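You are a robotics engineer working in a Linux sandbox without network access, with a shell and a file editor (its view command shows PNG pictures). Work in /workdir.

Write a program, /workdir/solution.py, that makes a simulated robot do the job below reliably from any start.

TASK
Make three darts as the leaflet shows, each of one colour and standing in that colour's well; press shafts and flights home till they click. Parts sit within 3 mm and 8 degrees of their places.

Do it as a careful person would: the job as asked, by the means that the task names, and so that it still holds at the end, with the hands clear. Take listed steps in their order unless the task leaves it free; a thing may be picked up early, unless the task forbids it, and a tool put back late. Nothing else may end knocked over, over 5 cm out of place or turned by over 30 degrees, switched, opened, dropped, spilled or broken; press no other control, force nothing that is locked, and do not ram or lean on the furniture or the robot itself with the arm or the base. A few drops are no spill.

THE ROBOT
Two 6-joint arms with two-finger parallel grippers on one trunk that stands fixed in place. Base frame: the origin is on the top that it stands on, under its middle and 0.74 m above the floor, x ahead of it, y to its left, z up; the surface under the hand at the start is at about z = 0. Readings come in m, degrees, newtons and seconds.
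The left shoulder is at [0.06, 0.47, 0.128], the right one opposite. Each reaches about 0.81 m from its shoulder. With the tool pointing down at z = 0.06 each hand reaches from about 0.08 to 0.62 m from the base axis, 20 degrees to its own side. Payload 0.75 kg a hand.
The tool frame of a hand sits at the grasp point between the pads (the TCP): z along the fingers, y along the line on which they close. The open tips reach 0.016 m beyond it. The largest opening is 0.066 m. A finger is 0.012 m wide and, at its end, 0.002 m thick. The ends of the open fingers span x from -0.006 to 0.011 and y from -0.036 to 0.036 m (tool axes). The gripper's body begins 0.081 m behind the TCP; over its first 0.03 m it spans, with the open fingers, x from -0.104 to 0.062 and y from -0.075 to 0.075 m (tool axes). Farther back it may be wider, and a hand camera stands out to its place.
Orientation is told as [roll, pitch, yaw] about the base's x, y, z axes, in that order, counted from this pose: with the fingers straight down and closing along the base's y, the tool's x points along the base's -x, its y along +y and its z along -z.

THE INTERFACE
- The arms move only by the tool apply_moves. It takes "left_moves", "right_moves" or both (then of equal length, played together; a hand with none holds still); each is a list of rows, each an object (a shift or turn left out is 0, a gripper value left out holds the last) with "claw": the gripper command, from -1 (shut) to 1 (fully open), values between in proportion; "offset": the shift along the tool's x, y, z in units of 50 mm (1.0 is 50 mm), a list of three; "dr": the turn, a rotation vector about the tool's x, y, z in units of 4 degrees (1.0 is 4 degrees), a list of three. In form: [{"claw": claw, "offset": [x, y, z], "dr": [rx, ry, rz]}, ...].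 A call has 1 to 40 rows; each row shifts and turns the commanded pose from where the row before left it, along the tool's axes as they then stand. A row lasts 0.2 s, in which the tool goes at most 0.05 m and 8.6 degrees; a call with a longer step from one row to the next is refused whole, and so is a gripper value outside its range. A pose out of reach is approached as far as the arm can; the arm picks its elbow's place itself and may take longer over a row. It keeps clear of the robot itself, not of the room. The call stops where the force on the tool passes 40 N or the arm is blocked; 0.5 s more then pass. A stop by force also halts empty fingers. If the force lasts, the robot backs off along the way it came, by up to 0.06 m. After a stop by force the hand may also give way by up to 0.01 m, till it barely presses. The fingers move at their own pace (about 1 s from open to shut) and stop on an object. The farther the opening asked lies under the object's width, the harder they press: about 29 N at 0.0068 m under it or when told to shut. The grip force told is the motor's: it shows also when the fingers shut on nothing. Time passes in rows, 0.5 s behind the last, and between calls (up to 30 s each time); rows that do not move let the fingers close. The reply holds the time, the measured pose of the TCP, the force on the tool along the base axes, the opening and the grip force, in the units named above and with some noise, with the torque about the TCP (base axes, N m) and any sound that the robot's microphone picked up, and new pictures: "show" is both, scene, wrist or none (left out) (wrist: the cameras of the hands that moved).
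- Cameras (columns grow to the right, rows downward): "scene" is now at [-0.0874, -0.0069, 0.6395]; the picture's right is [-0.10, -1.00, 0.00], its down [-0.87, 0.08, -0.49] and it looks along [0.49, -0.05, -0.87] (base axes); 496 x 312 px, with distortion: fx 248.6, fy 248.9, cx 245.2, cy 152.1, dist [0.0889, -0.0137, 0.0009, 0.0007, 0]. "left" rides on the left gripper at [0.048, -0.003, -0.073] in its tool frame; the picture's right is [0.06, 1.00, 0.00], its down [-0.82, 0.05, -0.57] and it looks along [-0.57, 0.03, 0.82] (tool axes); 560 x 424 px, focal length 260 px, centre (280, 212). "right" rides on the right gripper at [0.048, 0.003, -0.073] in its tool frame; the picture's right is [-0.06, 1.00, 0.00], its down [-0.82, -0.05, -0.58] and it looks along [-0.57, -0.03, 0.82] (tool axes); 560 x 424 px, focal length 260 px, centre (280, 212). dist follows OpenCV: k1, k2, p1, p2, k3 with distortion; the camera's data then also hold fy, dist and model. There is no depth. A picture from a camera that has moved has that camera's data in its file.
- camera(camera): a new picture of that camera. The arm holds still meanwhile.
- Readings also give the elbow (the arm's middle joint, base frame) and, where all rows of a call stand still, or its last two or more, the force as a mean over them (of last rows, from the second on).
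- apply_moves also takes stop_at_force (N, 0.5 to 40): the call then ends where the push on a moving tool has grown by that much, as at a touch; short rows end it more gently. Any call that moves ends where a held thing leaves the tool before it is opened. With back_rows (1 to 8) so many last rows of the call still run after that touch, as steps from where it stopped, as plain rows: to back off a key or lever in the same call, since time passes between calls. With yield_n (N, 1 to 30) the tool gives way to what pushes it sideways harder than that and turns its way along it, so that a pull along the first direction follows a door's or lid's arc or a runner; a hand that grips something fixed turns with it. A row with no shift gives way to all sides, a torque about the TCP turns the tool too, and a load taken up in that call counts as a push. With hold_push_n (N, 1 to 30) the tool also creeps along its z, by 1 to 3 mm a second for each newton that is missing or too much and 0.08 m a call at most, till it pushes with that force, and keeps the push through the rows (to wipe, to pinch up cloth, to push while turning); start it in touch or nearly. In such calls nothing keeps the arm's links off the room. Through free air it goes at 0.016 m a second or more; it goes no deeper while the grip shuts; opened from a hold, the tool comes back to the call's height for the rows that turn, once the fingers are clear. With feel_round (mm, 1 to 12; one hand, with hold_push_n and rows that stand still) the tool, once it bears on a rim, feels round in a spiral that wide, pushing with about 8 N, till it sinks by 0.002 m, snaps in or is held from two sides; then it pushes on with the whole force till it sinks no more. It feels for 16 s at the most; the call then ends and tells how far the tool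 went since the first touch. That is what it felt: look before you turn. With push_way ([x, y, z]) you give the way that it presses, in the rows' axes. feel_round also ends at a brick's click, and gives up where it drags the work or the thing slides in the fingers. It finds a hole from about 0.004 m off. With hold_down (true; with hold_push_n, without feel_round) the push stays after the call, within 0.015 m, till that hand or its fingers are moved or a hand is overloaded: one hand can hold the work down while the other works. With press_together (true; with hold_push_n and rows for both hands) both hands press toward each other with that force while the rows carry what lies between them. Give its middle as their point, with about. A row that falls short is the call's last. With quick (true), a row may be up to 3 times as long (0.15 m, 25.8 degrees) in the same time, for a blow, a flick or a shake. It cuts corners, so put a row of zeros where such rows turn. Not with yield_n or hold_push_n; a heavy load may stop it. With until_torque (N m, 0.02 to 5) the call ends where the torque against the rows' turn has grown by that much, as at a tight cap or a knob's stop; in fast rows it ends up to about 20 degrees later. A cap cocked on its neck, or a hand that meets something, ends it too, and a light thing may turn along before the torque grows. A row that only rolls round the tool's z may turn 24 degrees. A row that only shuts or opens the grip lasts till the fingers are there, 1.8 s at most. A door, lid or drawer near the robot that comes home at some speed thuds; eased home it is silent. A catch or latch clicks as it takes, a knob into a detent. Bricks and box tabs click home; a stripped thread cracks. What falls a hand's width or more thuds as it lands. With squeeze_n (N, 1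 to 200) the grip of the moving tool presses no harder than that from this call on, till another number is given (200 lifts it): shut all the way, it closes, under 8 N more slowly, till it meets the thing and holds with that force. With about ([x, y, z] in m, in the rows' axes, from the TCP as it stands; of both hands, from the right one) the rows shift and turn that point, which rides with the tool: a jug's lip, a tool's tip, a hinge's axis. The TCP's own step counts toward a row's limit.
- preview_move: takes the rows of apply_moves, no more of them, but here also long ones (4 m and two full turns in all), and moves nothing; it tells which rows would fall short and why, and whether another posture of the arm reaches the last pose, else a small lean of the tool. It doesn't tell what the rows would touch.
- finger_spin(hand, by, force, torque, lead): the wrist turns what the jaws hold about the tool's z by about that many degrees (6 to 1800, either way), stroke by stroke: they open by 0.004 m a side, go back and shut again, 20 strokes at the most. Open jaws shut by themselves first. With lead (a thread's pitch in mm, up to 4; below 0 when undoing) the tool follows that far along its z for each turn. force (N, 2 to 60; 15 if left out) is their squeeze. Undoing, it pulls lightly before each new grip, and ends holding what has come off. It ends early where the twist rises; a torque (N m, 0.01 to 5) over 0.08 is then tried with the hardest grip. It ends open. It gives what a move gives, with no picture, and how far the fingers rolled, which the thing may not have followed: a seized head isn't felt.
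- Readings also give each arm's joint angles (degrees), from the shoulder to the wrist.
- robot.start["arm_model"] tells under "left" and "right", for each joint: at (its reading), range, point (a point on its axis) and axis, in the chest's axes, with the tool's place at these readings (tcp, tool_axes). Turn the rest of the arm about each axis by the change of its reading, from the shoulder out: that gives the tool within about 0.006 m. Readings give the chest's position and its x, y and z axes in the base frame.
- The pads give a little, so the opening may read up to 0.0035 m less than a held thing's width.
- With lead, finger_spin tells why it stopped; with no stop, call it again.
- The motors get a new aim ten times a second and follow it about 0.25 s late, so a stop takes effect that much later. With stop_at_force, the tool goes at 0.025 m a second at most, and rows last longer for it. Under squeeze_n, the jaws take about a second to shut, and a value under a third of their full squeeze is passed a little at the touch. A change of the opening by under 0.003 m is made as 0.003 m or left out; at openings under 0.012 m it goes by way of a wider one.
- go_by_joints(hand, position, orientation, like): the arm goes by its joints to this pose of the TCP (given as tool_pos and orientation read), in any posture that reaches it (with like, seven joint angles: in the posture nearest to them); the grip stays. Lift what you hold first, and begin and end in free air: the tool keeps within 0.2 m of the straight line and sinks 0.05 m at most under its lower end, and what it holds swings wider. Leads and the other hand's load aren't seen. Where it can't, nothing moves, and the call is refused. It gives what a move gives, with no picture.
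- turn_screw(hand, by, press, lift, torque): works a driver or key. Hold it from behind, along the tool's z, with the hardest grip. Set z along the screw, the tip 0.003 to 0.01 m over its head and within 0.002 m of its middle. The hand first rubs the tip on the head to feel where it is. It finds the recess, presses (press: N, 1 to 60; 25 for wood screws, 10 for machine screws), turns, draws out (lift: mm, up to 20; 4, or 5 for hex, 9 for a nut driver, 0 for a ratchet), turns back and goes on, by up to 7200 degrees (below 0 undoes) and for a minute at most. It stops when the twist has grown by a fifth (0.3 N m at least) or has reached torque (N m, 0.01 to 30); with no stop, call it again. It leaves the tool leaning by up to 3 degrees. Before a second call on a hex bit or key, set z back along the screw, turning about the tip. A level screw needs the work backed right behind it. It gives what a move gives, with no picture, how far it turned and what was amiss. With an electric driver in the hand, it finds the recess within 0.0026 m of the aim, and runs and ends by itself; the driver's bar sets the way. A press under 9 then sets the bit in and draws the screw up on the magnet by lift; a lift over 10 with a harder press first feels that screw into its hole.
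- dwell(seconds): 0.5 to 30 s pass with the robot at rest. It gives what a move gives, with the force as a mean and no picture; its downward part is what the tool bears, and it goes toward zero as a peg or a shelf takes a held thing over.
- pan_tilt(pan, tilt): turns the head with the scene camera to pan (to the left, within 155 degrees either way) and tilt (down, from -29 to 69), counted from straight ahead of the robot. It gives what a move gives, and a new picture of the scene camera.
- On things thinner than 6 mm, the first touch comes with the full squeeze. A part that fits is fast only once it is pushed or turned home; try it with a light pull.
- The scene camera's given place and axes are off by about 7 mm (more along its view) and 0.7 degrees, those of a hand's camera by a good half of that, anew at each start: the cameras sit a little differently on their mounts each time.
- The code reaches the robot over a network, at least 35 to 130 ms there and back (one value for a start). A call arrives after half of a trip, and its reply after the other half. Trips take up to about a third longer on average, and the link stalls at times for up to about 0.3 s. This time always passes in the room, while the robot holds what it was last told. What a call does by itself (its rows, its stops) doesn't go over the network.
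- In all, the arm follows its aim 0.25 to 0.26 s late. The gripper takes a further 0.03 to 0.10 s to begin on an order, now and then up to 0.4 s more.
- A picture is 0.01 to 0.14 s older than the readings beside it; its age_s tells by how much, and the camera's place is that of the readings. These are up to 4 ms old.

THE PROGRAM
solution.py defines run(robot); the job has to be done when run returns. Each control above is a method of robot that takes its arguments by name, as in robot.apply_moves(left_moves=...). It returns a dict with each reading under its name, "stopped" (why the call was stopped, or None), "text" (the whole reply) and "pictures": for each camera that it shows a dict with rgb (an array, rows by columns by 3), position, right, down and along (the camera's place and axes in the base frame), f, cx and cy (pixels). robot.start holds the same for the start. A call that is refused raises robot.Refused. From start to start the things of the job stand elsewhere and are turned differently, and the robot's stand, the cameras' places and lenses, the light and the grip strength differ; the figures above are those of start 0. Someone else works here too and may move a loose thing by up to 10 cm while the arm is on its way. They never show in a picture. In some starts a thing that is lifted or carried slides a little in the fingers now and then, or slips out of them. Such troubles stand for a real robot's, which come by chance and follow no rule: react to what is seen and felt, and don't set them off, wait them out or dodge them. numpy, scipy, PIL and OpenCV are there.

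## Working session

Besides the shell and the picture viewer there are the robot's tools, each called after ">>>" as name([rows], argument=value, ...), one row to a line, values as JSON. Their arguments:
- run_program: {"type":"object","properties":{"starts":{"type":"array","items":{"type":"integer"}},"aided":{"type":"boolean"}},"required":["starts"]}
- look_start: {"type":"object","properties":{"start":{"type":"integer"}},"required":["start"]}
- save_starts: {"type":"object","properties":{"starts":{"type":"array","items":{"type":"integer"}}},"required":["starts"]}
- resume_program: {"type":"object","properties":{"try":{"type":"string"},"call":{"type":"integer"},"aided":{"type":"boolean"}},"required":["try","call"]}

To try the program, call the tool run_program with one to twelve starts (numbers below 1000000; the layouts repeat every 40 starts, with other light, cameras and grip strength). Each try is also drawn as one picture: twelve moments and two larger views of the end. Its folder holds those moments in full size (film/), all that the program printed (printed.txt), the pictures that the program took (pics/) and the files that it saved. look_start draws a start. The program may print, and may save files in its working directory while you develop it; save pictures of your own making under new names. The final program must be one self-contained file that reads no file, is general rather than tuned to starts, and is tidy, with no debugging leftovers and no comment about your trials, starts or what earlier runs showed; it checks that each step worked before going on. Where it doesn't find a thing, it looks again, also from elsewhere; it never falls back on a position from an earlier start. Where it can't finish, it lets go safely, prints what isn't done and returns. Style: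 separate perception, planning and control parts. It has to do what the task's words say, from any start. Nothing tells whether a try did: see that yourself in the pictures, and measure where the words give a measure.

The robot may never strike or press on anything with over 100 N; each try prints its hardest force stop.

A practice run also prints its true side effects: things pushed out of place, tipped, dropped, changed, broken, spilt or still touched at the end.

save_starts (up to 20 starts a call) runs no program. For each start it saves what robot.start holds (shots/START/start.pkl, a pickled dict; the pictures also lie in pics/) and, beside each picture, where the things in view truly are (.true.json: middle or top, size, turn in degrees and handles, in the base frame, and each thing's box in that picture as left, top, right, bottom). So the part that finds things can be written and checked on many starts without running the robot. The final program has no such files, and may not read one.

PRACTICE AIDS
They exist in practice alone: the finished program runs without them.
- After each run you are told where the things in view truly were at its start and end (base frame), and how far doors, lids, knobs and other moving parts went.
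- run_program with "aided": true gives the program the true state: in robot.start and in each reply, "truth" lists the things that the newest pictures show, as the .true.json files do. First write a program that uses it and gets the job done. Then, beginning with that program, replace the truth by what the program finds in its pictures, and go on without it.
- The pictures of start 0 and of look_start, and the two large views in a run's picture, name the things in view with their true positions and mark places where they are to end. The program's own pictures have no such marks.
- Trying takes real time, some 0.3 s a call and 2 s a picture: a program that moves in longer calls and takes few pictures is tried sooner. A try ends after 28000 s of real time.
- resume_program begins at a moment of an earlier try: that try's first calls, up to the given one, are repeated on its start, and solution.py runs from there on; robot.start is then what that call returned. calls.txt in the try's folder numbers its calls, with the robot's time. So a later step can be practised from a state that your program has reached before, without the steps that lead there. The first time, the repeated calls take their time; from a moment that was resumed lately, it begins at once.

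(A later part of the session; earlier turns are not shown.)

```bash
cd /workdir && wc -l src/*.py && cat src/00_head.py src/10_geometry.py src/20_arm.py src/30_things.py
```

```text
    41 src/00_head.py
   157 src/10_geometry.py
   133 src/20_arm.py
   159 src/30_things.py
   181 src/40_pictures.py
   168 src/45_calibration.py
   408 src/50_parts.py
    98 src/60_routes.py
   345 src/65_grips.py
   177 src/70_rig.py
   481 src/80_job.py
  2348 total
"""Assembles three darts in their stand with a two-armed robot.

The robot first photographs the table with both hand cameras. From these
pictures it finds the furniture and the parts, and works out how far its arms
truly are from their readings. It then follows the leaflet: noses, shafts,
collars, flights. One hand carries a part while the other watches it from the
side, and every step is checked before the next begins.

Lengths are in metres, angles in radians, poses are 4 x 4 matrices in the base
frame. A part's frame sits at its lower end with z along its axis.
"""
import contextlib
import copy
import functools
import itertools
from collections import Counter
from dataclasses import dataclass, field

import cv2
import numpy as np
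from scipy.spatial import ConvexHull

MM = 1e-3
DEG = np.pi / 180
X, Y, Z = np.eye(3)
HANDS = ('left', 'right')
COLOURS = ('red', 'blue', 'green')


class Setback(Exception):
    """A step did not work and has to be looked at again."""


class NoWay(Setback):
    """A move cannot be made, and nothing has moved."""


class BadGrip(Setback):
    """A part is held in a way that is of no use."""


# =============================================================================
# Geometry
# =============================================================================

def shift(vector):
    pose = np.eye(4)
    pose[:3, 3] = vector
    return pose


def turn(vector):
    pose = np.eye(4)
    pose[:3, :3] = cv2.Rodrigues(np.asarray(vector, float))[0]
    return pose


def invert(pose):
    back = np.eye(4)
    back[:3, :3] = pose[:3, :3].T
    back[:3, 3] = -pose[:3, 3] @ pose[:3, :3]
    return back


def carry(pose, points):
    return np.asarray(points) @ pose[:3, :3].T + pose[:3, 3]


def unit(vectors):
    return vectors / (np.linalg.norm(vectors, axis=-1, keepdims=True) + 1e-12)


def angle_between(a, b):
    return np.arccos(np.clip(unit(a) @ unit(b), -1, 1))


def wrap(angle, period=2 * np.pi):
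    return (angle + period / 2) % period - period / 2


def nudge(twist):
    """The pose made of a shift (first three values) and a rotation vector."""
    return shift(twist[:3]) @ turn(twist[3:])


def twist_of(pose):
    """The inverse of nudge, for turns under half a circle."""
    r = pose[:3, :3]
    axis = np.array([r[2, 1] - r[1, 2], r[0, 2] - r[2, 0], r[1, 0] - r[0, 1]]) / 2
    angle = np.arctan2(np.linalg.norm(axis), (np.trace(r) - 1) / 2)
    return np.r_[pose[:3, 3], unit(axis) * angle]


def twist_map(pose):
    """Converts a small twist in the axes of pose into one about the base origin."""
    axes = pose[:3, :3]
    return np.block([[axes, np.cross(pose[:3, 3], axes.T).T], [np.zeros((3, 3)), axes]])


def flat_pose(x, y, yaw):
    return shift([x, y, 0]) @ turn(Z * yaw)


def yaw_of(vector):
    return np.arctan2(vector[1], vector[0])


def box(xs, ys, zs):
    """Corners of a box whose bounds are given in millimetres."""
    return np.array(list(itertools.product(xs, ys, zs))) * MM


def circle(radius, height, sides=24):
    angles = np.arange(sides) * 2 * np.pi / sides
    return np.c_[radius * np.cos(angles), radius * np.sin(angles), np.full(sides, height)]


def cylinder(radius, bottom, top, sides=24):
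    return np.vstack([circle(radius, bottom, sides), circle(radius, top, sides)])


class Solid:
    """A union of convex pieces, each given by its corners.

    It is kept as bounding planes and as points along the edges. Each point
    knows the two planes that meet there and the length of edge it stands for.
    """

    def __init__(self, *pieces, spacing=4 * MM):
        planes, points, faces, lengths, self.starts = [], [], [], [], []
        for corners in pieces:
            hull = ConvexHull(corners)
            own, face = np.unique(hull.equations.round(6) + 0.0, axis=0, return_inverse=True)
            face = face.ravel() + len(planes)
            self.starts.append(len(planes))
            planes.extend(own)
            for i, k in zip(*np.nonzero(face[:, None] < face[hull.neighbors])):
                a, b = corners[np.delete(hull.simplices[i], k)]
                length = np.linalg.norm(b - a)
                count = int(length / spacing) + 1
                points.extend(a + np.outer(np.arange(count) + 0.5, b - a) / count)
                faces += [(face[i], face[hull.neighbors[i, k]])] * count
                lengths += [length / count] * count
        self.planes, self.faces, self.lengths = map(np.array, (planes, faces, lengths))
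        self.points = np.vstack([points, *pieces])
        self.piece_ends = len(points) + np.cumsum([0] + [len(corners) for corners in pieces])
        self.centre = (self.points.min(0) + self.points.max(0)) / 2
        self.radius = np.linalg.norm(self.points - self.centre, axis=1).max()

    def at(self, pose):
        moved = copy.copy(self)
        moved.planes = self.planes @ invert(pose)
        moved.points = carry(pose, self.points)
        moved.centre = carry(pose, self.centre)
        return moved

    def pieces(self):
        return np.split(self.points, self.piece_ends)[1:-1]

    def distance(self, points):
        """A lower bound of each point's distance, negative inside."""
        heights = self.planes[:, :3] @ points.T + self.planes[:, 3:]
        return np.maximum.reduceat(heights, self.starts).min(0)

    def gap(self, other, enough):
        """The room between two solids, reckoned up to `enough`."""
        if np.linalg.norm(self.centre - other.centre) > self.radius + other.radius + enough:
            return enough
        for a, b in ((self, other), (other, self)):
            near = ((a.points - b.centre) ** 2).sum(1) < (b.radius + enough) ** 2
            if near.any():
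                enough = min(enough, b.distance(a.points[near]).min())
        return enough

    def blocks(self, eye, points, margin=0.0, upto=1.0):
        """Which lines of sight meet the solid, followed `upto` times as far as their points."""
        rays = points - eye
        towards = self.centre - eye
        hit = towards @ towards - (unit(rays) @ towards) ** 2 < (self.radius + margin) ** 2
        if hit.any():
            slopes = self.planes[:, :3] @ rays[hit].T + 1e-12
            crossings = (margin - self.planes @ np.r_[eye, 1])[:, None] / slopes
            enter = np.maximum.reduceat(np.where(slopes < 0, crossings, 0), self.starts)
            leave = np.minimum.reduceat(np.where(slopes > 0, crossings, upto), self.starts)
            hit[hit] = (np.maximum(enter, 0) < np.minimum(leave, upto)).any(0)
        return hit

    def contour(self, eye):
        """Points where lines of sight graze the pieces, with outward normals and edge vectors."""
        facing = self.planes @ np.r_[eye, 1] > 0
        kept = np.nonzero(facing[self.faces[:, 0]] != facing[self.faces[:, 1]])[0]
        first, second = self.planes[self.faces[kept].T, :3]
        along = unit(np.cross(first, second))
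        outward = unit(np.cross(along, self.points[kept] - eye))
        outward *= np.sign((outward * (first + second)).sum(1, keepdims=True))
        return self.points[kept], outward, along * self.lengths[kept, None]


# =============================================================================
# The robot's arms
# =============================================================================

UPPER_ARM, FOREARM, HAND_LENGTH = np.hypot(0.3, 0.05955), 0.3, 0.1997
ELBOW_CRANK = np.arctan2(0.05955, 0.3)
# Usable joint ranges; the waist counts towards the robot's middle.
JOINT_LOW = np.array([-50, -60, 24, -150, 14, -166]) * DEG
JOINT_HIGH = np.array([75.5, 64, 152, 150, 119, 166]) * DEG
STIFFNESS = np.array([41, 265, 227, 11, 37, 10.0])      # N m per radian
FULL_OPENING = 66 * MM
TIP = 16.3 * MM                     # how far the fingertips reach beyond the TCP
CAMERA_PLACE = np.array([48, 0, -73]) * MM

# How far an arm may be from its readings: six joint zeros, the place of its
# foot, and the shift and turn of its camera on the mount.
ARM_ERROR_SPREAD = np.r_[np.array([1.5, 1, 1, 4, 4, 4]) * DEG, [5 * MM] * 3,
                         np.array([2.2, 2.2, 4.5]) * MM, [0.35 * DEG] * 3]


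def finger_solid(side):
    """A finger with its gripping face in the plane y = 0."""
    sections = [box((-3.5, 9), (0, 2), (16.3,)), box((-8, 12), (0, 10), (0,)),
                box((-18, 17), (0, 21), (-20,)), box((-30, 25), (0, 29), (-43,)),
                box((-20, 15), (0, 29), (-70,))]
    return Solid(np.vstack(sections) * [1, side, 1])


FINGERS = {side: finger_solid(side) for side in (-1, 1)}
# The outline of a fingertip as the hand's camera sees it.
FINGERTIP_RIM = np.array([(11.4, 10, 0), (8.9, 0, 16.5), (-1.6, 0, 16.5), (-4.5, 0, 0)]) * MM
GRIPPER_BODY = Solid(box((-30, 20), (-75, 75), (-97, -70)),        # rail
                     box((-42, 25), (-37, 37), (-225, -97)),       # motor and wrist
                     box((-125, -42), (-25, 25), (-137, -92)),     # bracket
                     spacing=8 * MM)
CAMERA_BODY = Solid(box((20, 62), (-13, 13), (-95, -70)), spacing=8 * MM)
ELBOW_BODY = Solid(box((-22, 60), (-36, 36), (200, 322)), spacing=20 * MM)
FOREARM_BODY = Solid(cylinder(0.04, -0.02, 0.32, sides=8), spacing=20 * MM)


def gripper_solids(tool, opening):
    fingers = [FINGERS[side].at(tool @ shift(Y * side * opening / 2)) for side in FINGERS]
    return fingers + [GRIPPER_BODY.at(tool), CAMERA_BODY.at(tool)]


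def tool_turn(heading, tilt, roll=0.0):
    """Fingers tilted from straight down towards a heading; unrolled, the camera is below."""
    return turn(Z * heading) @ turn(Y * (np.pi - tilt)) @ turn(Z * roll)


class Arm:
    """Kinematics of one arm, both as its motors tell them and as they truly are."""

    def __init__(self, hand):
        self.hand = hand
        self.side = 1 if hand == 'left' else -1
        self.shoulder = np.array([0.06, 0.47 * self.side, 0.128])
        self.error = np.zeros(len(ARM_ERROR_SPREAD))

    def joint_frames(self, joints):
        """The nominal frame after each joint, and the tool's."""
        frames, frame = [], shift(self.shoulder)
        reaches = (0 * Z, 0 * Z, np.array([0.05955, 0, 0.3]), 0 * Z, FOREARM * Z, 0 * Z)
        for angle, axis, reach in zip(joints, (Z, Y, Y, Z, Y, Z), reaches):
            link = turn(axis * angle)
            link[:3, 3] = reach
            frame = frame @ link
            frames.append(frame)
        return frames + [frame @ shift(Z * HAND_LENGTH)]

    def nominal_pose(self, joints):
        return self.joint_frames(joints)[-1]

    def nominal_joints(self, tool):
        """Elbow-up joint angles for a nominal tool pose, or None out of reach."""
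        wrist = tool[:3, 3] - tool[:3, 2] * HAND_LENGTH - self.shoulder
        cosine = (wrist @ wrist - UPPER_ARM ** 2 - FOREARM ** 2) / (2 * UPPER_ARM * FOREARM)
        if abs(cosine) > 1:
            return None
        bend = np.arccos(cosine)
        waist = yaw_of(wrist)
        lean = (np.arctan2(np.hypot(*wrist[:2]), wrist[2])
                - np.arctan2(FOREARM * np.sin(bend), UPPER_ARM + FOREARM * cosine))
        rest = (turn(Z * waist) @ turn(Y * (lean + bend)))[:3, :3].T @ tool[:3, :3]
        return np.array([waist, lean - ELBOW_CRANK, bend + ELBOW_CRANK, yaw_of(rest[:, 2]),
                         np.arccos(np.clip(rest[2, 2], -1, 1)),
                         np.arctan2(rest[2, 1], -rest[2, 0])])

    def pose(self, joints, error=None):
        """Where the tool truly is at these joint readings."""
        error = self.error if error is None else error
        return shift(error[6:9]) @ self.nominal_pose(joints + error[:6])

    def joints_for(self, tool):
        """The joint readings that truly give a tool pose, or None where there are none."""
        joints = self.nominal_joints(shift(-self.error[6:9]) @ tool)
        if joints is None:
            return None
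        joints -= self.error[:6]
        ranged = joints * (-self.side, 1, 1, 1, 1, 1)
        return joints if (ranged > JOINT_LOW).all() and (ranged < JOINT_HIGH).all() else None

    def camera_pose(self, joints, reported, error=None):
        """Where the hand camera truly is, given its reported pose."""
        error = self.error if error is None else error
        mount = invert(self.nominal_pose(joints)) @ reported
        return self.pose(joints, error) @ mount @ nudge(error[9:])

    def torques(self, joints, force, point):
        """The joint torques with which the arm exerts a force at a point."""
        frames = self.joint_frames(joints + self.error[:6])
        point = point - self.error[6:9]
        return np.array([frame[:3, column] @ np.cross(point - frame[:3, 3], force)
                         for frame, column in zip(frames, (2, 1, 1, 2, 1, 2))])

    def solids(self, joints, opening):
        """The two fingers, the gripper's body, its camera, the forearm and the elbow."""
        frames = self.joint_frames(joints + self.error[:6])
        foot = shift(self.error[6:9])
        return gripper_solids(foot @ frames[-1], opening) + [FOREARM_BODY.at(foot @ frames[3]),
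                                                             ELBOW_BODY.at(foot @ frames[1])]

    def read_joints(self, reply):
        """The joint readings of a reply, refined by the finer reading of the tool's pose."""
        roll, pitch, yaw = np.array(reply[self.hand + '_orientation']) * DEG
        tool = (shift(reply[self.hand + '_tool_pos']) @ turn(Z * yaw) @ turn(Y * pitch)
                @ turn(X * roll) @ turn(Y * np.pi))
        signs = np.array([-self.side, 1, 1, -self.side, 1, -self.side])
        coarse = np.delete(reply[self.hand + '_joint angles'], 2) * signs * DEG
        fine = self.nominal_joints(tool)
        return fine if fine is not None and np.abs(fine - coarse).max() < DEG else coarse


# =============================================================================
# The things of the job
# =============================================================================

STAND_TOP, BOARD_TOP, RACK_TOP = 32 * MM, 8.5 * MM, 33 * MM
RACK_FLOOR = 11 * MM
WELL_PLACES = dict(zip(COLOURS, np.outer([75, 0, -75], Y) * MM))
RACK_HOLES = box((60,), (-65, 0, 65), (0,)) + Z * RACK_FLOOR
RING_RADIUS, RING_INNER_RADIUS = 17.7 * MM, 11.35 * MM

STAND = Solid(box((-40, 40), (-115, 115), (0, STAND_TOP / MM)))
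RING = Solid(cylinder(RING_RADIUS, STAND_TOP - 0.05 * MM, STAND_TOP, sides=36))
RING_HOLE = Solid(cylinder(RING_INNER_RADIUS, STAND_TOP - 0.05 * MM, STAND_TOP, sides=36))
BOARD_SIZE = np.array([300, 220]) * MM
BOARD = Solid(box((-150, 150), (-110, 110), (0, BOARD_TOP / MM)), spacing=6 * MM)
RACK = Solid(box((45, 75), (-90, 90), (0, RACK_TOP / MM)))
PINS = Solid(*(cylinder(2.8 * MM, 0, 21 * MM, sides=6) + place
               for place in box((48, -61), (-65, 0, 65), (0,))))
TABLE = Solid(box((-500, 900), (-900, 900), (-100, 0)), spacing=9)
# The leaflet and the room's corner, seen from midway between the two boards.
LEAFLET = Solid(np.vstack([box((149, 344), (-213, 213), (0,)),
                           box((320, 344), (-213, 213), (266,))]), spacing=8 * MM)
WALLS = Solid(box((375, 900), (-900, 900), (0, 900)), box((-900, 900), (620, 900), (0, 900)),
              spacing=9)
# The head's mast and the feet of the arms.
TRUNK = [Solid(cylinder(0.052, 0, 0.11, sides=12), cylinder(0.04, 0, 0.7, sides=8), spacing=15 * MM),
         *(Solid(cylinder(0.105, 0, 0.02, sides=12), cylinder(0.08, 0, 0.19, sides=12),
                 spacing=15 * MM).at(shift(Arm(hand).shoulder * (1, 1, 0))) for hand in HANDS)]


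def disc(radius, height):
    return Solid(cylinder(radius, height - 0.02 * MM, height + 0.02 * MM))


class Kind:
    """The shape of a kind of part: a cylinder, maybe with fins, and with holes at its ends (0 or 1).

    The fingertips hold it no lower than `lowest_grip`. `body` is the piece of the
    cylinder that shows its colour.
    """

    def __init__(self, name, radius, length, lowest_grip=0.0, fins=(), holes=(), bore=MM, rim=None, body=None):
        self.name, self.radius, self.length = name, radius, length
        self.lowest_grip, self.holes, self.rim = lowest_grip, holes, rim or radius
        self.solid = Solid(cylinder(radius, 0, length), *fins, spacing=2 * MM)
        self.painted = self.solid if body is None else Solid(body, spacing=2 * MM)
        self.mouths = {end: disc(bore, abs(end * length - 0.4 * MM)) for end in holes}
        self.rims = {end: disc(self.rim, end * length) for end in holes}


FIN = np.array([(r, y, z) for r, z in ((5, 2), (17.3, 14), (19.6, 32), (5, 32))
                for y in (-0.6, 0.6)]) * MM
PLUG = 12 * MM      # the dark lower end of a shaft
WELL = Kind('well', RING_RADIUS, 0.05 * MM)     # seen by its painted ring
NOSE = Kind('nose', 8.7 * MM, 28 * MM, 13 * MM, holes=(1,), bore=3.2 * MM, rim=7.95 * MM,
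            body=np.vstack([circle(8.55 * MM, 0), circle(7.95 * MM, 28 * MM)]))
SHAFT = Kind('shaft', 3 * MM, 120 * MM, 96 * MM, body=cylinder(3 * MM, PLUG, 120 * MM))
COLLAR = Kind('collar', 7.15 * MM, 10.5 * MM, 1.8 * MM, holes=(0, 1), bore=3.7 * MM)
FLIGHT = Kind('flight', 5.65 * MM, 52 * MM, 34.5 * MM,
              fins=[carry(turn(Z * k * 120 * DEG), FIN) for k in range(3)])

# The leaflet's order. Each kind goes into or over another, and this far past its top.
STEPS = {NOSE: (WELL, 10 * MM), SHAFT: (NOSE, 14 * MM), COLLAR: (SHAFT, 106 * MM), FLIGHT: (SHAFT, 16 * MM)}


@dataclass(eq=False)
class Part:
    """A part and what is known of it."""
    kind: Kind
    colour: str
    pose: np.ndarray = None     # None while it is carried or missing
    last: np.ndarray = None     # the point where a missing part was last
    dart: str = None            # the dart it has become part of
    views: list = field(default_factory=list)       # the best pictures of it as it is now
    inspected: bool = False     # whether it has had a close look as it is now
    unclicked: bool = False     # whether it is in its socket but was not heard to click
    hand: str = None            # the hand that carries it
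    held: np.ndarray = None     # its pose in that hand's tool frame

    def __str__(self):
        return f'{self.colour} {self.kind.name}'

    def lose(self, point):
        self.pose = self.dart = self.hand = None
        self.last, self.views, self.inspected = point, [], False

    def solid(self):
        return self.kind.solid.at(self.pose)

    def stands(self):
        return abs(self.pose[2, 2]) > 0.8

    def point(self, share):
        """A point on the axis: 0 is the lower end and 1 the upper."""
        return carry(self.pose, Z * share * self.kind.length)


class Scene:
    """Where the furniture and the parts are."""

    def __init__(self, stand, boards):
        self.stand = stand
        self.boards = boards        # poses of the shafts' board and the flights' board
        self.parts = [Part(kind, 'brass' if kind is COLLAR else colour)
                      for kind in STEPS for colour in COLOURS]
        left, right = (board[:3, 3] for board in boards)
        middle = flat_pose(*(left + right)[:2] / 2, yaw_of(left - right) - 90 * DEG)
        self.leaflet = LEAFLET.at(middle)
        self.fixtures = [RACK.at(boards[0]), PINS.at(boards[1]), self.leaflet, WALLS.at(middle), *TRUNK]

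    def well(self, colour):
        return Part(WELL, colour, self.stand @ shift(WELL_PLACES[colour] + Z * STAND_TOP), dart=colour)

    def take_over(self, earlier):
        """Carries the darts of an earlier scene over; they go along with their stand."""
        for part, before in zip(self.parts, earlier.parts):
            part.last = before.last if before.pose is None else before.point(0.5)
            if before.dart:
                part.dart, part.unclicked = before.dart, before.unclicked
                part.pose = self.stand @ invert(earlier.stand) @ before.pose

    def missing(self):
        return [part for part in self.parts if part.pose is None and not part.hand]

    def tops(self, sunk=0.0):
        """The flat things that parts may rest on."""
        placed = zip((STAND, TABLE, BOARD, BOARD), (self.stand, np.eye(4), *self.boards))
        return [solid.at(shift(-Z * sunk) @ pose) for solid, pose in placed]

    def others(self, part=None):
        return [other for other in self.parts if other is not part and other.pose is not None]

    def things(self, part=None):
        """Everything that stands on the tops, save one part."""
        return self.fixtures + [other.solid() for other in self.others(part)]

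    def floor(self, point):
        """The height of the top that lies under a point."""
        for solid, pose in zip((STAND, BOARD, BOARD), (self.stand, *self.boards)):
            if solid.distance(carry(invert(pose), [(point[0], point[1], MM)]))[0] < 0:
                return STAND_TOP if solid is STAND else BOARD_TOP
        return 0.0

    def fitted(self, dart, kind):
        """A dart's part of some kind, or None while it has none."""
        if kind is WELL:
            return self.well(dart)
        return next((part for part in self.parts if part.dart == dart and part.kind is kind), None)

    def wanted(self, dart):
        """The kind of part that a dart needs next, or None once it is whole."""
        return next((kind for kind in STEPS if not self.fitted(dart, kind)), None)

    def seat(self, dart):
        """Where a dart's next part belongs: upright, under the mouth of what takes it."""
        host, depth = STEPS[self.wanted(dart)]
        return shift(self.fitted(dart, host).point(1) - Z * depth)
```

```bash
cd /workdir && cat src/80_job.py
```

```text
# =============================================================================
# The job
# =============================================================================

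ATTEMPTS = 8            # at each step of each dart
ENTERED = 3.5 * MM      # a part that is this far past a mouth is in it


def partner(hand):
    return HANDS[1 - HANDS.index(hand)]


class Job:
    def __init__(self, robot):
        self.rig = Rig(robot)
        self.arms = self.rig.arms
        self.scene = None
        self.spoilt = set()     # darts that have left their wells

    # ---- getting about ----

    def load(self, hand):
        return next((part for part in self.scene.parts if part.hand == hand), None)

    def carried(self, part):
        return self.rig.tool(part.hand) @ part.held

    def free_hands(self, point):
        """The empty hands, the nearer to a point first."""
        return sorted((hand for hand in HANDS if not self.load(hand)),
                      key=lambda hand: np.linalg.norm(self.arms[hand].shoulder - point))

    def obstacles(self, hand):
        """Everything that a hand has to keep clear of, the other arm and its load included."""
        solids = self.scene.things() + self.scene.tops() + self.rig.solids(partner(hand))
        if load := self.load(partner(hand)):
            solids.append(load.kind.solid.at(self.carried(load)))
        return solids

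    def make_room(self, hand, postures):
        """Sends the other hand home if it is in the way of these postures."""
        solids = [solid for joints in postures for solid in self.arms[hand].solids(joints, FULL_OPENING)]
        if least_gap(solids, self.rig.solids(partner(hand)), 30 * MM) < 30 * MM:
            self.go_home(partner(hand))

    def go_home(self, hand):
        if self.scene:
            self.travel(hand, home_joints(self.arms[hand]), alone=True)
        else:
            self.rig.follow(hand, [home_joints(self.arms[hand])])

    def travel(self, hand, joints, opening=None, alone=False):
        """Takes a hand to a posture. Unless it is to manage alone, the other hand makes way if need be."""
        rig, load = self.rig, self.load(hand)
        widest = max(rig.opening(hand), opening or 0)
        route = plan_route(self.arms[hand], rig.joints[hand], joints, widest, self.obstacles(hand),
                           load and load.kind.solid.at(load.held))
        if route and rig.reaches(hand, route):
            dbg('  travel', hand, len(route), joints / DEG)
            rig.follow(hand, route, opening)
        elif alone or self.load(partner(hand)):
            raise NoWay(f'the {hand} hand finds no clear way')
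        else:
            self.go_home(partner(hand))
            self.travel(hand, joints, opening, alone=True)

    # ---- looking ----

    def overview(self, aside):
        """Views from raised postures all over the table, with the waists turned a little aside."""
        rig, views = self.rig, []
        for hand, arm in self.arms.items():
            for joints in survey_joints(arm) + np.r_[aside, np.zeros(5)]:
                with contextlib.suppress(NoWay):
                    if self.scene is None and rig.reaches(hand, [joints]):
                        rig.follow(hand, [joints])
                    elif self.scene and least_gap(arm.solids(joints, FULL_OPENING), self.obstacles(hand), 1) > 0.025:
                        self.travel(hand, joints, FULL_OPENING)
                    else:
                        continue
                    views += rig.look(hand)
        return views

    def survey(self):
        """Photographs the table with both hands, calibrates the arms and finds everything anew."""
        views = []
        for aside in (0, 6 * DEG, -6 * DEG):
            for hand in HANDS:
                self.go_home(hand)
            fresh = self.overview(aside)
            self.rig.balance(fresh)
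            views += fresh
            arms = copy.deepcopy(self.arms)
            if scene := calibrate(arms, views):
                break
        else:
            raise Setback('the stand and the boards are not found')
        self.arms.update(arms)
        if self.scene:
            scene.take_over(self.scene)
        self.scene = scene
        self.check_darts(views)
        find_parts(scene, views)
        dbg('  survey', scene.stand[:3, 3] / MM, [str(part) for part in scene.missing()])

    def check_darts(self, views):
        """Strikes off the darts that are no longer seen in their wells. A lone nose is merely loose again."""
        for dart in COLOURS:
            parts = [part for part in self.scene.parts if part.dart == dart]
            if parts and confirm(parts[:2][-1], views, self.scene) is False:
                dbg('  review: gone', dart)
                if len(parts) == 1:
                    parts[0].lose(parts[0].point(0.5))
                else:
                    self.spoilt.add(dart)

    def aim_camera(self, hand, marks, wish, subject=None, reserved=(), shunned=()):
        """Takes an empty hand to where it sees the marks; tells whether there was such a place."""
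        scene, shunned = self.scene, list(shunned)
        hiders = scene.things(subject) + scene.tops(sunk=MM) + self.rig.solids(partner(hand))
        for _ in range(4):
            joints = plan_view(self.arms[hand], self.rig.joints[hand], marks, wish,
                               self.obstacles(hand) + list(reserved), hiders, shunned)
            if joints is None:
                break
            with contextlib.suppress(NoWay):
                self.travel(hand, joints, FULL_OPENING, alone=True)
                return True
            shunned.append(joints)
        return False

    def look_at(self, point, radius, wish, subject=None):
        """Views of a place from the nearest empty hand that can see it; none if neither can."""
        for hand in self.free_hands(point):
            if self.aim_camera(hand, point + circle(radius, 0, 8), wish, subject):
                return self.rig.look(hand)
        return []

    def search(self, part, spots):
        """Looks at spots on the table, each from several sides, until a missing part is found."""
        for spot in spots:
            spot, views = np.r_[spot[:2], self.scene.floor(spot) + 25 * MM], []
            for dip in (65, 40, 40):
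                if part.pose is None:
                    views += self.look_at(spot, 30 * MM, fresh_side(spot, views, dip * DEG, 0.24))
                    find_parts(self.scene, views)
                    dbg('  search', part, spot / MM, len(views), part.pose is not None and part.point(0.5) / MM, part.dart)

    def inspect(self, part):
        """Takes a close look along a lying part, to be sure of how it lies and which end is which."""
        point = part.point(0.5)
        views = self.look_at(point, 10 * MM, end_on(part.pose[:3, 2]), part)
        if confirm(part, views, self.scene) is not False:
            views = list(dict.fromkeys(part.views + views))
        part.lose(point)
        find_parts(self.scene, views)
        dbg('  inspect', part, part.pose is not None and part.pose[:3, 2], watch=(part, None, views[-1:]) if part.pose is not None else None)
        if part.pose is None:
            raise Setback(f'the {part} is not where it was')

    # ---- taking and leaving ----

    def pick(self, part, pick):
        """Takes a part, after a last look at it from just behind the grip."""
        rig, kind, station = self.rig, part.kind, pick.station
        hand = station.arm.hand
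        self.make_room(hand, station.postures)
        self.travel(hand, station.postures[1], station.openings[0])
        if not confirm(part, rig.look(hand), self.scene):
            part.lose(part.point(0.5))
            raise Setback(f'the {part} is not where it was')
        tool = levelled(kind, part.pose) @ invert(pick.held)
        dbg('  pick correction', (tool - station.tool)[:3, 3] / MM, twist_of(tool @ invert(station.tool))[3:] / DEG)
        rig.glide(hand, tool @ shift(-Z * 12 * MM))
        rig.settle(hand, tool, Z * TIP, -tool[:3, 2] * 8 * MM, 1.2 * MM)
        held = squared(kind, invert(rig.tool(hand)) @ tool @ as_held(kind, pick))
        part.lose(part.point(0.5))
        opening = rig.grip(hand, 0)
        dbg('  grip', opening / MM, rig.reply[hand + '_grip_force'])
        if not fills(kind, held, opening):
            rig.grip(hand, station.openings[0])
            raise Setback(f'the fingers missed the {part}')
        part.hand, part.held = hand, held
        rig.glide(hand, shift(Z * LIFT) @ rig.tool(hand))

    def hover(self, part, goal):
        """Takes a carried part above its goal and returns the Station there."""
        _, station = plan_place(self.scene, self.arms[part.hand], part, part.held, goal)
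        if station is None:
            raise BadGrip(f'the {part} cannot be put in place as it is held')
        self.make_room(part.hand, station.postures)
        self.travel(part.hand, station.postures[-1])
        return station

    def let_go(self, part):
        """Takes the push off, opens the fingers and draws them back. The part is then to be looked for."""
        rig, hand, point = self.rig, part.hand, self.carried(part)[:3, 3]
        rig.relax(hand)
        rig.grip(hand, width_of(part.kind, part.held) + FINGER_ROOM)
        part.lose(point)
        rig.glide(hand, rig.tool(hand) @ shift(-Z * STAND_OFF))

    def set_down(self, part, goal):
        """Leaves a carried part on a spare spot."""
        rig, hand = self.rig, part.hand
        station = self.hover(part, goal)
        rig.glide(hand, shift(Z * 8 * MM) @ station.tool)
        rig.settle(hand, station.tool, part.held[:3, 3], Z * 6 * MM, 2 * MM)
        self.let_go(part)

    # ---- fitting ----

    def aligned(self, part, goal, height):
        """The tool pose that holds a carried part upright, some way above its mouth."""
        spin = turn(Z * yaw_of(self.carried(part)[:, 0]))
        return shift(goal.target.point(1) + Z * height) @ spin @ invert(part.held)

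    def offset(self, part, goal):
        """From the mouth to a carried part's lower end."""
        return self.carried(part)[:3, 3] - goal.target.point(1)

    def depth(self, part, goal):
        dbg('   in', self.offset(part, goal) / MM, self.rig.reply[part.hand + '_contact_force'], self.rig.reply[part.hand + '_grip_force'], self.rig.reply.get('heard'))
        return -self.offset(part, goal)[2]

    def watch(self, part, goal, station, across, shunned):
        """Aims the empty hand's camera at a carried part and its mouth, at right angles to a direction."""
        target = goal.target
        reserved = [solid for joints in station.postures for solid in self.arms[part.hand].solids(joints, 0.03)]
        marks = np.vstack([carry(self.carried(part), cylinder(part.kind.radius, 0, 8 * MM, 6)),
                           carry(target.pose, circle(target.kind.radius, target.kind.length, 12))])
        self.aim_camera(partner(part.hand), marks, side_on(across), target, reserved, shunned)

    def line_up(self, part, goal, shunned):
        """Brings a carried part just above its mouth by what both cameras see, and returns the Station.

        The watching hand keeps away from the `shunned` postures, and adds its own to them.
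        """
        rig, hand, watcher, target = self.rig, part.hand, partner(part.hand), goal.target
        for _ in range(3):
            station, believed = self.hover(part, goal), part.held
            self.watch(part, goal, station, np.cross(rig.tool(hand)[:3, 1], Z), shunned)
            views = rig.look(hand, watcher)
            if not measure_held(part, views, self.scene):
                raise BadGrip(f'the {part} is not seen in the fingers')
            if angle_between(part.held[:3, 2], believed[:3, 2]) < 4 * DEG:
                break
        alignment, height, moves = Alignment(part, target, self.scene), HOVER, 0
        for _ in range(7):
            variances, directions = np.linalg.eigh(alignment.add(views))
            offset, lean = self.offset(part, goal), angle_between(self.carried(part)[:3, 2], Z)
            dbg('  line up', offset / MM, 'lean %.1f' % (lean / DEG), 'sd', np.sqrt(variances) / MM, watch=(part, target, views))
            if height < HOVER and variances[1] > (0.5 * MM) ** 2 and moves < 2:
                moves += 1
                shunned.append(rig.joints[watcher])
                self.watch(part, goal, station, directions[:, 1], shunned)
            elif height < HOVER and np.linalg.norm(offset[:2]) < 0.8 * MM and lean < 2.5 * DEG:
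                break
            else:
                height = 4 * MM if lean < 5 * DEG else HOVER
                rig.settle(hand, self.aligned(part, goal, height), part.held[:3, 3], Z * 8 * MM,
                           np.array([0.55, 0.55, 2]) * MM)
            views = rig.look(hand, watcher)
        shunned.append(rig.joints[watcher])
        return station

    def lower(self, part, goal, drop, free):
        """Lowers a lined-up part by `drop` past the mouth, or until it meets resistance; returns its depth.

        `free` is the lift force felt in free air. Once a collar is threaded it is
        held so lightly that it turns with the shaft instead of wedging on it.
        """
        rig, hand, start = self.rig, part.hand, self.rig.tool(part.hand)
        first = depth = self.depth(part, goal)
        aim, eased = MM, False
        while aim < drop + 6 * MM and not (eased and depth > drop - 2 * MM):
            aim += np.clip(min(depth, (drop - depth) / 1.5), 3 * MM, 20 * MM)
            with contextlib.suppress(NoWay):
                rig.glide(hand, shift(-Z * (aim - first)) @ start, step=max(2.5 * MM, depth / 5), freedom=0)
            depth = self.depth(part, goal)
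            expected = goal.pressed or depth > drop - 4 * MM
            if part.kind is COLLAR and depth > ENTERED and not eased:
                eased = rig.grip(hand, 0, squeeze=3)
            elif rig.lift_force(hand) > free + (3.5 if expected else 6) or aim > depth + 7 * MM:
                break
        return depth

    def press(self, part, goal, free, clicks):
        """Pushes a part down ever harder, until the robot's count of clicks is reached or it will not go in."""
        rig, hand, line = self.rig, part.hand, self.aligned(part, goal, 0)
        depth = self.depth(part, goal)
        for _ in range(16):
            force = rig.lift_force(hand) - free
            astray = np.linalg.norm(self.offset(part, goal)[:2]) > 7 * MM or depth > goal.depth + 8 * MM
            if rig.clicks >= clicks or astray or force > (28 if depth > 5 * MM else 8):
                break
            rig.push(hand, shift(-Z * depth) @ line, -3 * Z)
            depth = self.depth(part, goal)

    def has_entered(self, part, goal):
        """Takes the push off a part and looks whether its lower end is inside the mouth."""
        self.rig.relax(part.hand)
        views = self.rig.look(part.hand, partner(part.hand))
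        if measure_held(part, views, self.scene):
            with contextlib.suppress(Setback):
                Alignment(part, goal.target, self.scene).add(views)
        dbg('  entered?', self.offset(part, goal) / MM, watch=(part, goal.target, views))
        return self.depth(part, goal) > ENTERED / 2 and np.linalg.norm(self.offset(part, goal)[:2]) < 3 * MM

    def drive(self, part, goal, station):
        """Takes a lined-up part down to its seat, pressing it if it has to click; tells whether it has entered."""
        rig, host = self.rig, goal.target
        free, clicks = rig.lift_force(part.hand), rig.clicks + 1 + host.unclicked
        slide = (station.tool @ part.held - goal.poses[0])[2, 3] if part.kind is COLLAR else 0
        depth = self.lower(part, goal, goal.depth - max(slide, 0), free)
        if not goal.pressed:
            return depth > (ENTERED if part.kind is COLLAR else 0.65 * goal.depth)
        for _ in range(3):
            self.press(part, goal, free, clicks)
            if rig.clicks >= clicks:
                break
            if rig.clicks < clicks - host.unclicked and not self.has_entered(part, goal):
                return False
        part.unclicked = rig.clicks < clicks
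        host.unclicked &= part.unclicked
        return True

    def insert(self, part, dart):
        """Puts a carried part in its place on a dart, and makes sure that it is there."""
        rig, scene, hand, shunned = self.rig, self.scene, part.hand, []
        for _ in range(4):
            goal = goal_for(scene, dart)
            station = self.line_up(part, goal, shunned)
            _save(self, part, goal, station)
            if self.drive(part, goal, station):
                break
            dbg('  JAM', part)
            self.withdraw(hand)
        else:
            raise Setback(f'the {part} does not go in')
        seated = scene.seat(dart) @ turn(Z * yaw_of(self.carried(part)[:, 0]))
        self.let_go(part)
        if goal.pressed and not part.unclicked:
            part.pose, part.dart = seated, dart
        else:
            views = rig.look(hand, partner(hand))
            find_parts(scene, views)
            self.search(part, [seated[:3, 3]])
            dbg('  placed', part, part.dart, 'NOCLICK' * goal.pressed, watch=(part, goal.target, views))
        if scene.wanted(dart) is part.kind:
            raise Setback(f'the {part} did not end in its place')

    # ---- the steps ----

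    def fetch(self, kind, dart):
        """Picks up a dart's next part, by way of a spare spot if it lies awkwardly, and returns it."""
        scene, goal = self.scene, goal_for(self.scene, dart)
        choice = [part for part in scene.parts
                  if part.kind is kind and not part.dart and part.colour in (dart, 'brass')]
        for detours_left in (2, 1, 0):
            for part in choice:
                if part.pose is not None and not part.stands() and kind is not FLIGHT and not part.inspected:
                    self.inspect(part)
                    part.inspected = True
            plans = [(*plan_transfer(scene, part, plan_picks(scene, self.arms, part, part.pose), goal), part)
                     for part in choice if part.pose is not None]
            if not plans:
                raise Setback(f'the {choice[0]} is not found')
            cost, pick, part = min(plans, key=lambda plan: plan[0])
            detour = (detours_left and cost > FAIR_COST
                      and plan_detour(scene, self.arms, part, goal, min(cost - 1.5, WORST_COST)))
            if detour:
                dbg(part, 'DETOUR', cost, detour[0].cost, is_endwise(detour[0].held))
                self.pick(part, detour[0])
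                self.set_down(part, detour[1])
                self.search(part, [part.last])
            elif pick:
                dbg(part, 'by', pick.station.arm.hand, 'cost %.1f' % cost, 'tilt', angle_between(Z, -as_held(kind, pick)[:3, 2]) / DEG)
                self.pick(part, pick)
                return part
            else:
                break
        raise Setback(f'no hand can take the {choice[0]} to its place')

    def withdraw(self, hand):
        """Draws a hand away from what it may touch: back if it is empty, up with its load."""
        rig, load = self.rig, self.load(hand)
        rig.relax(hand)
        if load and not fills(load.kind, load.held, rig.opening(hand)):
            load.lose(self.carried(load)[:3, 3])
            print(f'The {load} has slipped out of the fingers.')
            load = None
        if load:
            solid = load.kind.solid.at(self.carried(load))
            tops = [other.point(1)[2] for other in self.scene.others() if other.solid().gap(solid, 5 * MM) < 5 * MM]
            move = Z * (max(tops + [solid.points[:, 2].min()]) + 15 * MM - solid.points[:, 2].min())
        elif least_gap(rig.solids(hand), self.obstacles(hand), 15 * MM) < 15 * MM:
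            move = -rig.tool(hand)[:3, 2] * STAND_OFF
        else:
            return
        with contextlib.suppress(NoWay):
            rig.glide(hand, shift(move) @ rig.tool(hand))

    def unload(self, hand):
        """Leaves what a hand carries on a clear spot."""
        if part := self.load(hand):
            goal = plan_set_down(self.scene, self.arms[hand], part, self.rig.tool(hand))
            if goal is None:
                raise Setback(f'there is no place to leave the {part}')
            self.set_down(part, goal)

    def recover(self, setback, failures):
        """Gets clear after a setback and looks at how things now are, the more thoroughly the more often it came."""
        afresh = failures % 2 == 0
        for hand in HANDS:
            self.withdraw(hand)
            if afresh or isinstance(setback, BadGrip):
                self.unload(hand)
        for part in self.scene.missing():
            if part.last is not None:
                self.search(part, [part.last])
        if len(self.free_hands(0 * Z)) == 2 and (afresh or self.scene.missing()):
            self.survey()
        for part in self.scene.missing() if failures == 3 else ():
            self.search(part, search_spots(self.scene.stand[:3, 3] if part.last is None else part.last))

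    def assemble(self):
        """Takes the leaflet's steps in order, each for all three darts."""
        failures, trouble = Counter(), None
        while steps := [(kind, dart) for kind in STEPS for dart in COLOURS[::-1] if dart not in self.spoilt
                        and self.scene.wanted(dart) is kind and failures[kind, dart] < ATTEMPTS]:
            kind, dart = steps[0]
            try:
                if trouble:
                    self.recover(*trouble)
                    trouble = None
                    continue
                _save(self)
                for hand in HANDS:
                    if (load := self.load(hand)) and (load.kind is not kind or load.colour not in (dart, 'brass')):
                        self.unload(hand)
                self.insert(self.load('left') or self.load('right') or self.fetch(kind, dart), dart)
            except Setback as setback:
                print(f'Setback with the {dart} dart: {setback}.')
                dbg('SETBACK', dart, kind.name, setback)
                failures[kind, dart] += 1
                trouble = None if trouble else (setback, failures[kind, dart])

    def finish(self):
        """Empties the hands, takes a last look at the darts and gets clear of them."""
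        def last_look(hand):
            middle = carry(self.scene.stand, Z * 0.1)
            if self.aim_camera(hand, middle + circle(60 * MM, 0, 8), fresh_side(middle, [], 28 * DEG, 0.26)):
                self.check_darts(self.rig.look(hand))

        for action, hand in itertools.product((self.unload, last_look, self.go_home), HANDS):
            try:
                action(hand)
            except Setback as setback:
                print(f'Setback at the end: {setback}.')

    def shortcomings(self):
        """What is not done, in words."""
        for dart in COLOURS:
            if dart in self.spoilt:
                yield f'the {dart} dart is no longer seen in its well'
            elif kind := self.scene.wanted(dart):
                yield f'the {dart} dart still needs its {kind.name}'
        yield from (f'the {part} was not heard to click' for part in self.scene.parts if part.unclicked)


def run(robot):
    job = Job(robot)
    try:
        job.survey()
    except Setback as setback:
        print(f'Not done: no dart is made, since {setback}.')
        return
    job.assemble()
    job.finish()
    print('\n'.join(f'Not done: {lack}.' for lack in job.shortcomings()) or 'All three darts are made.')
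```

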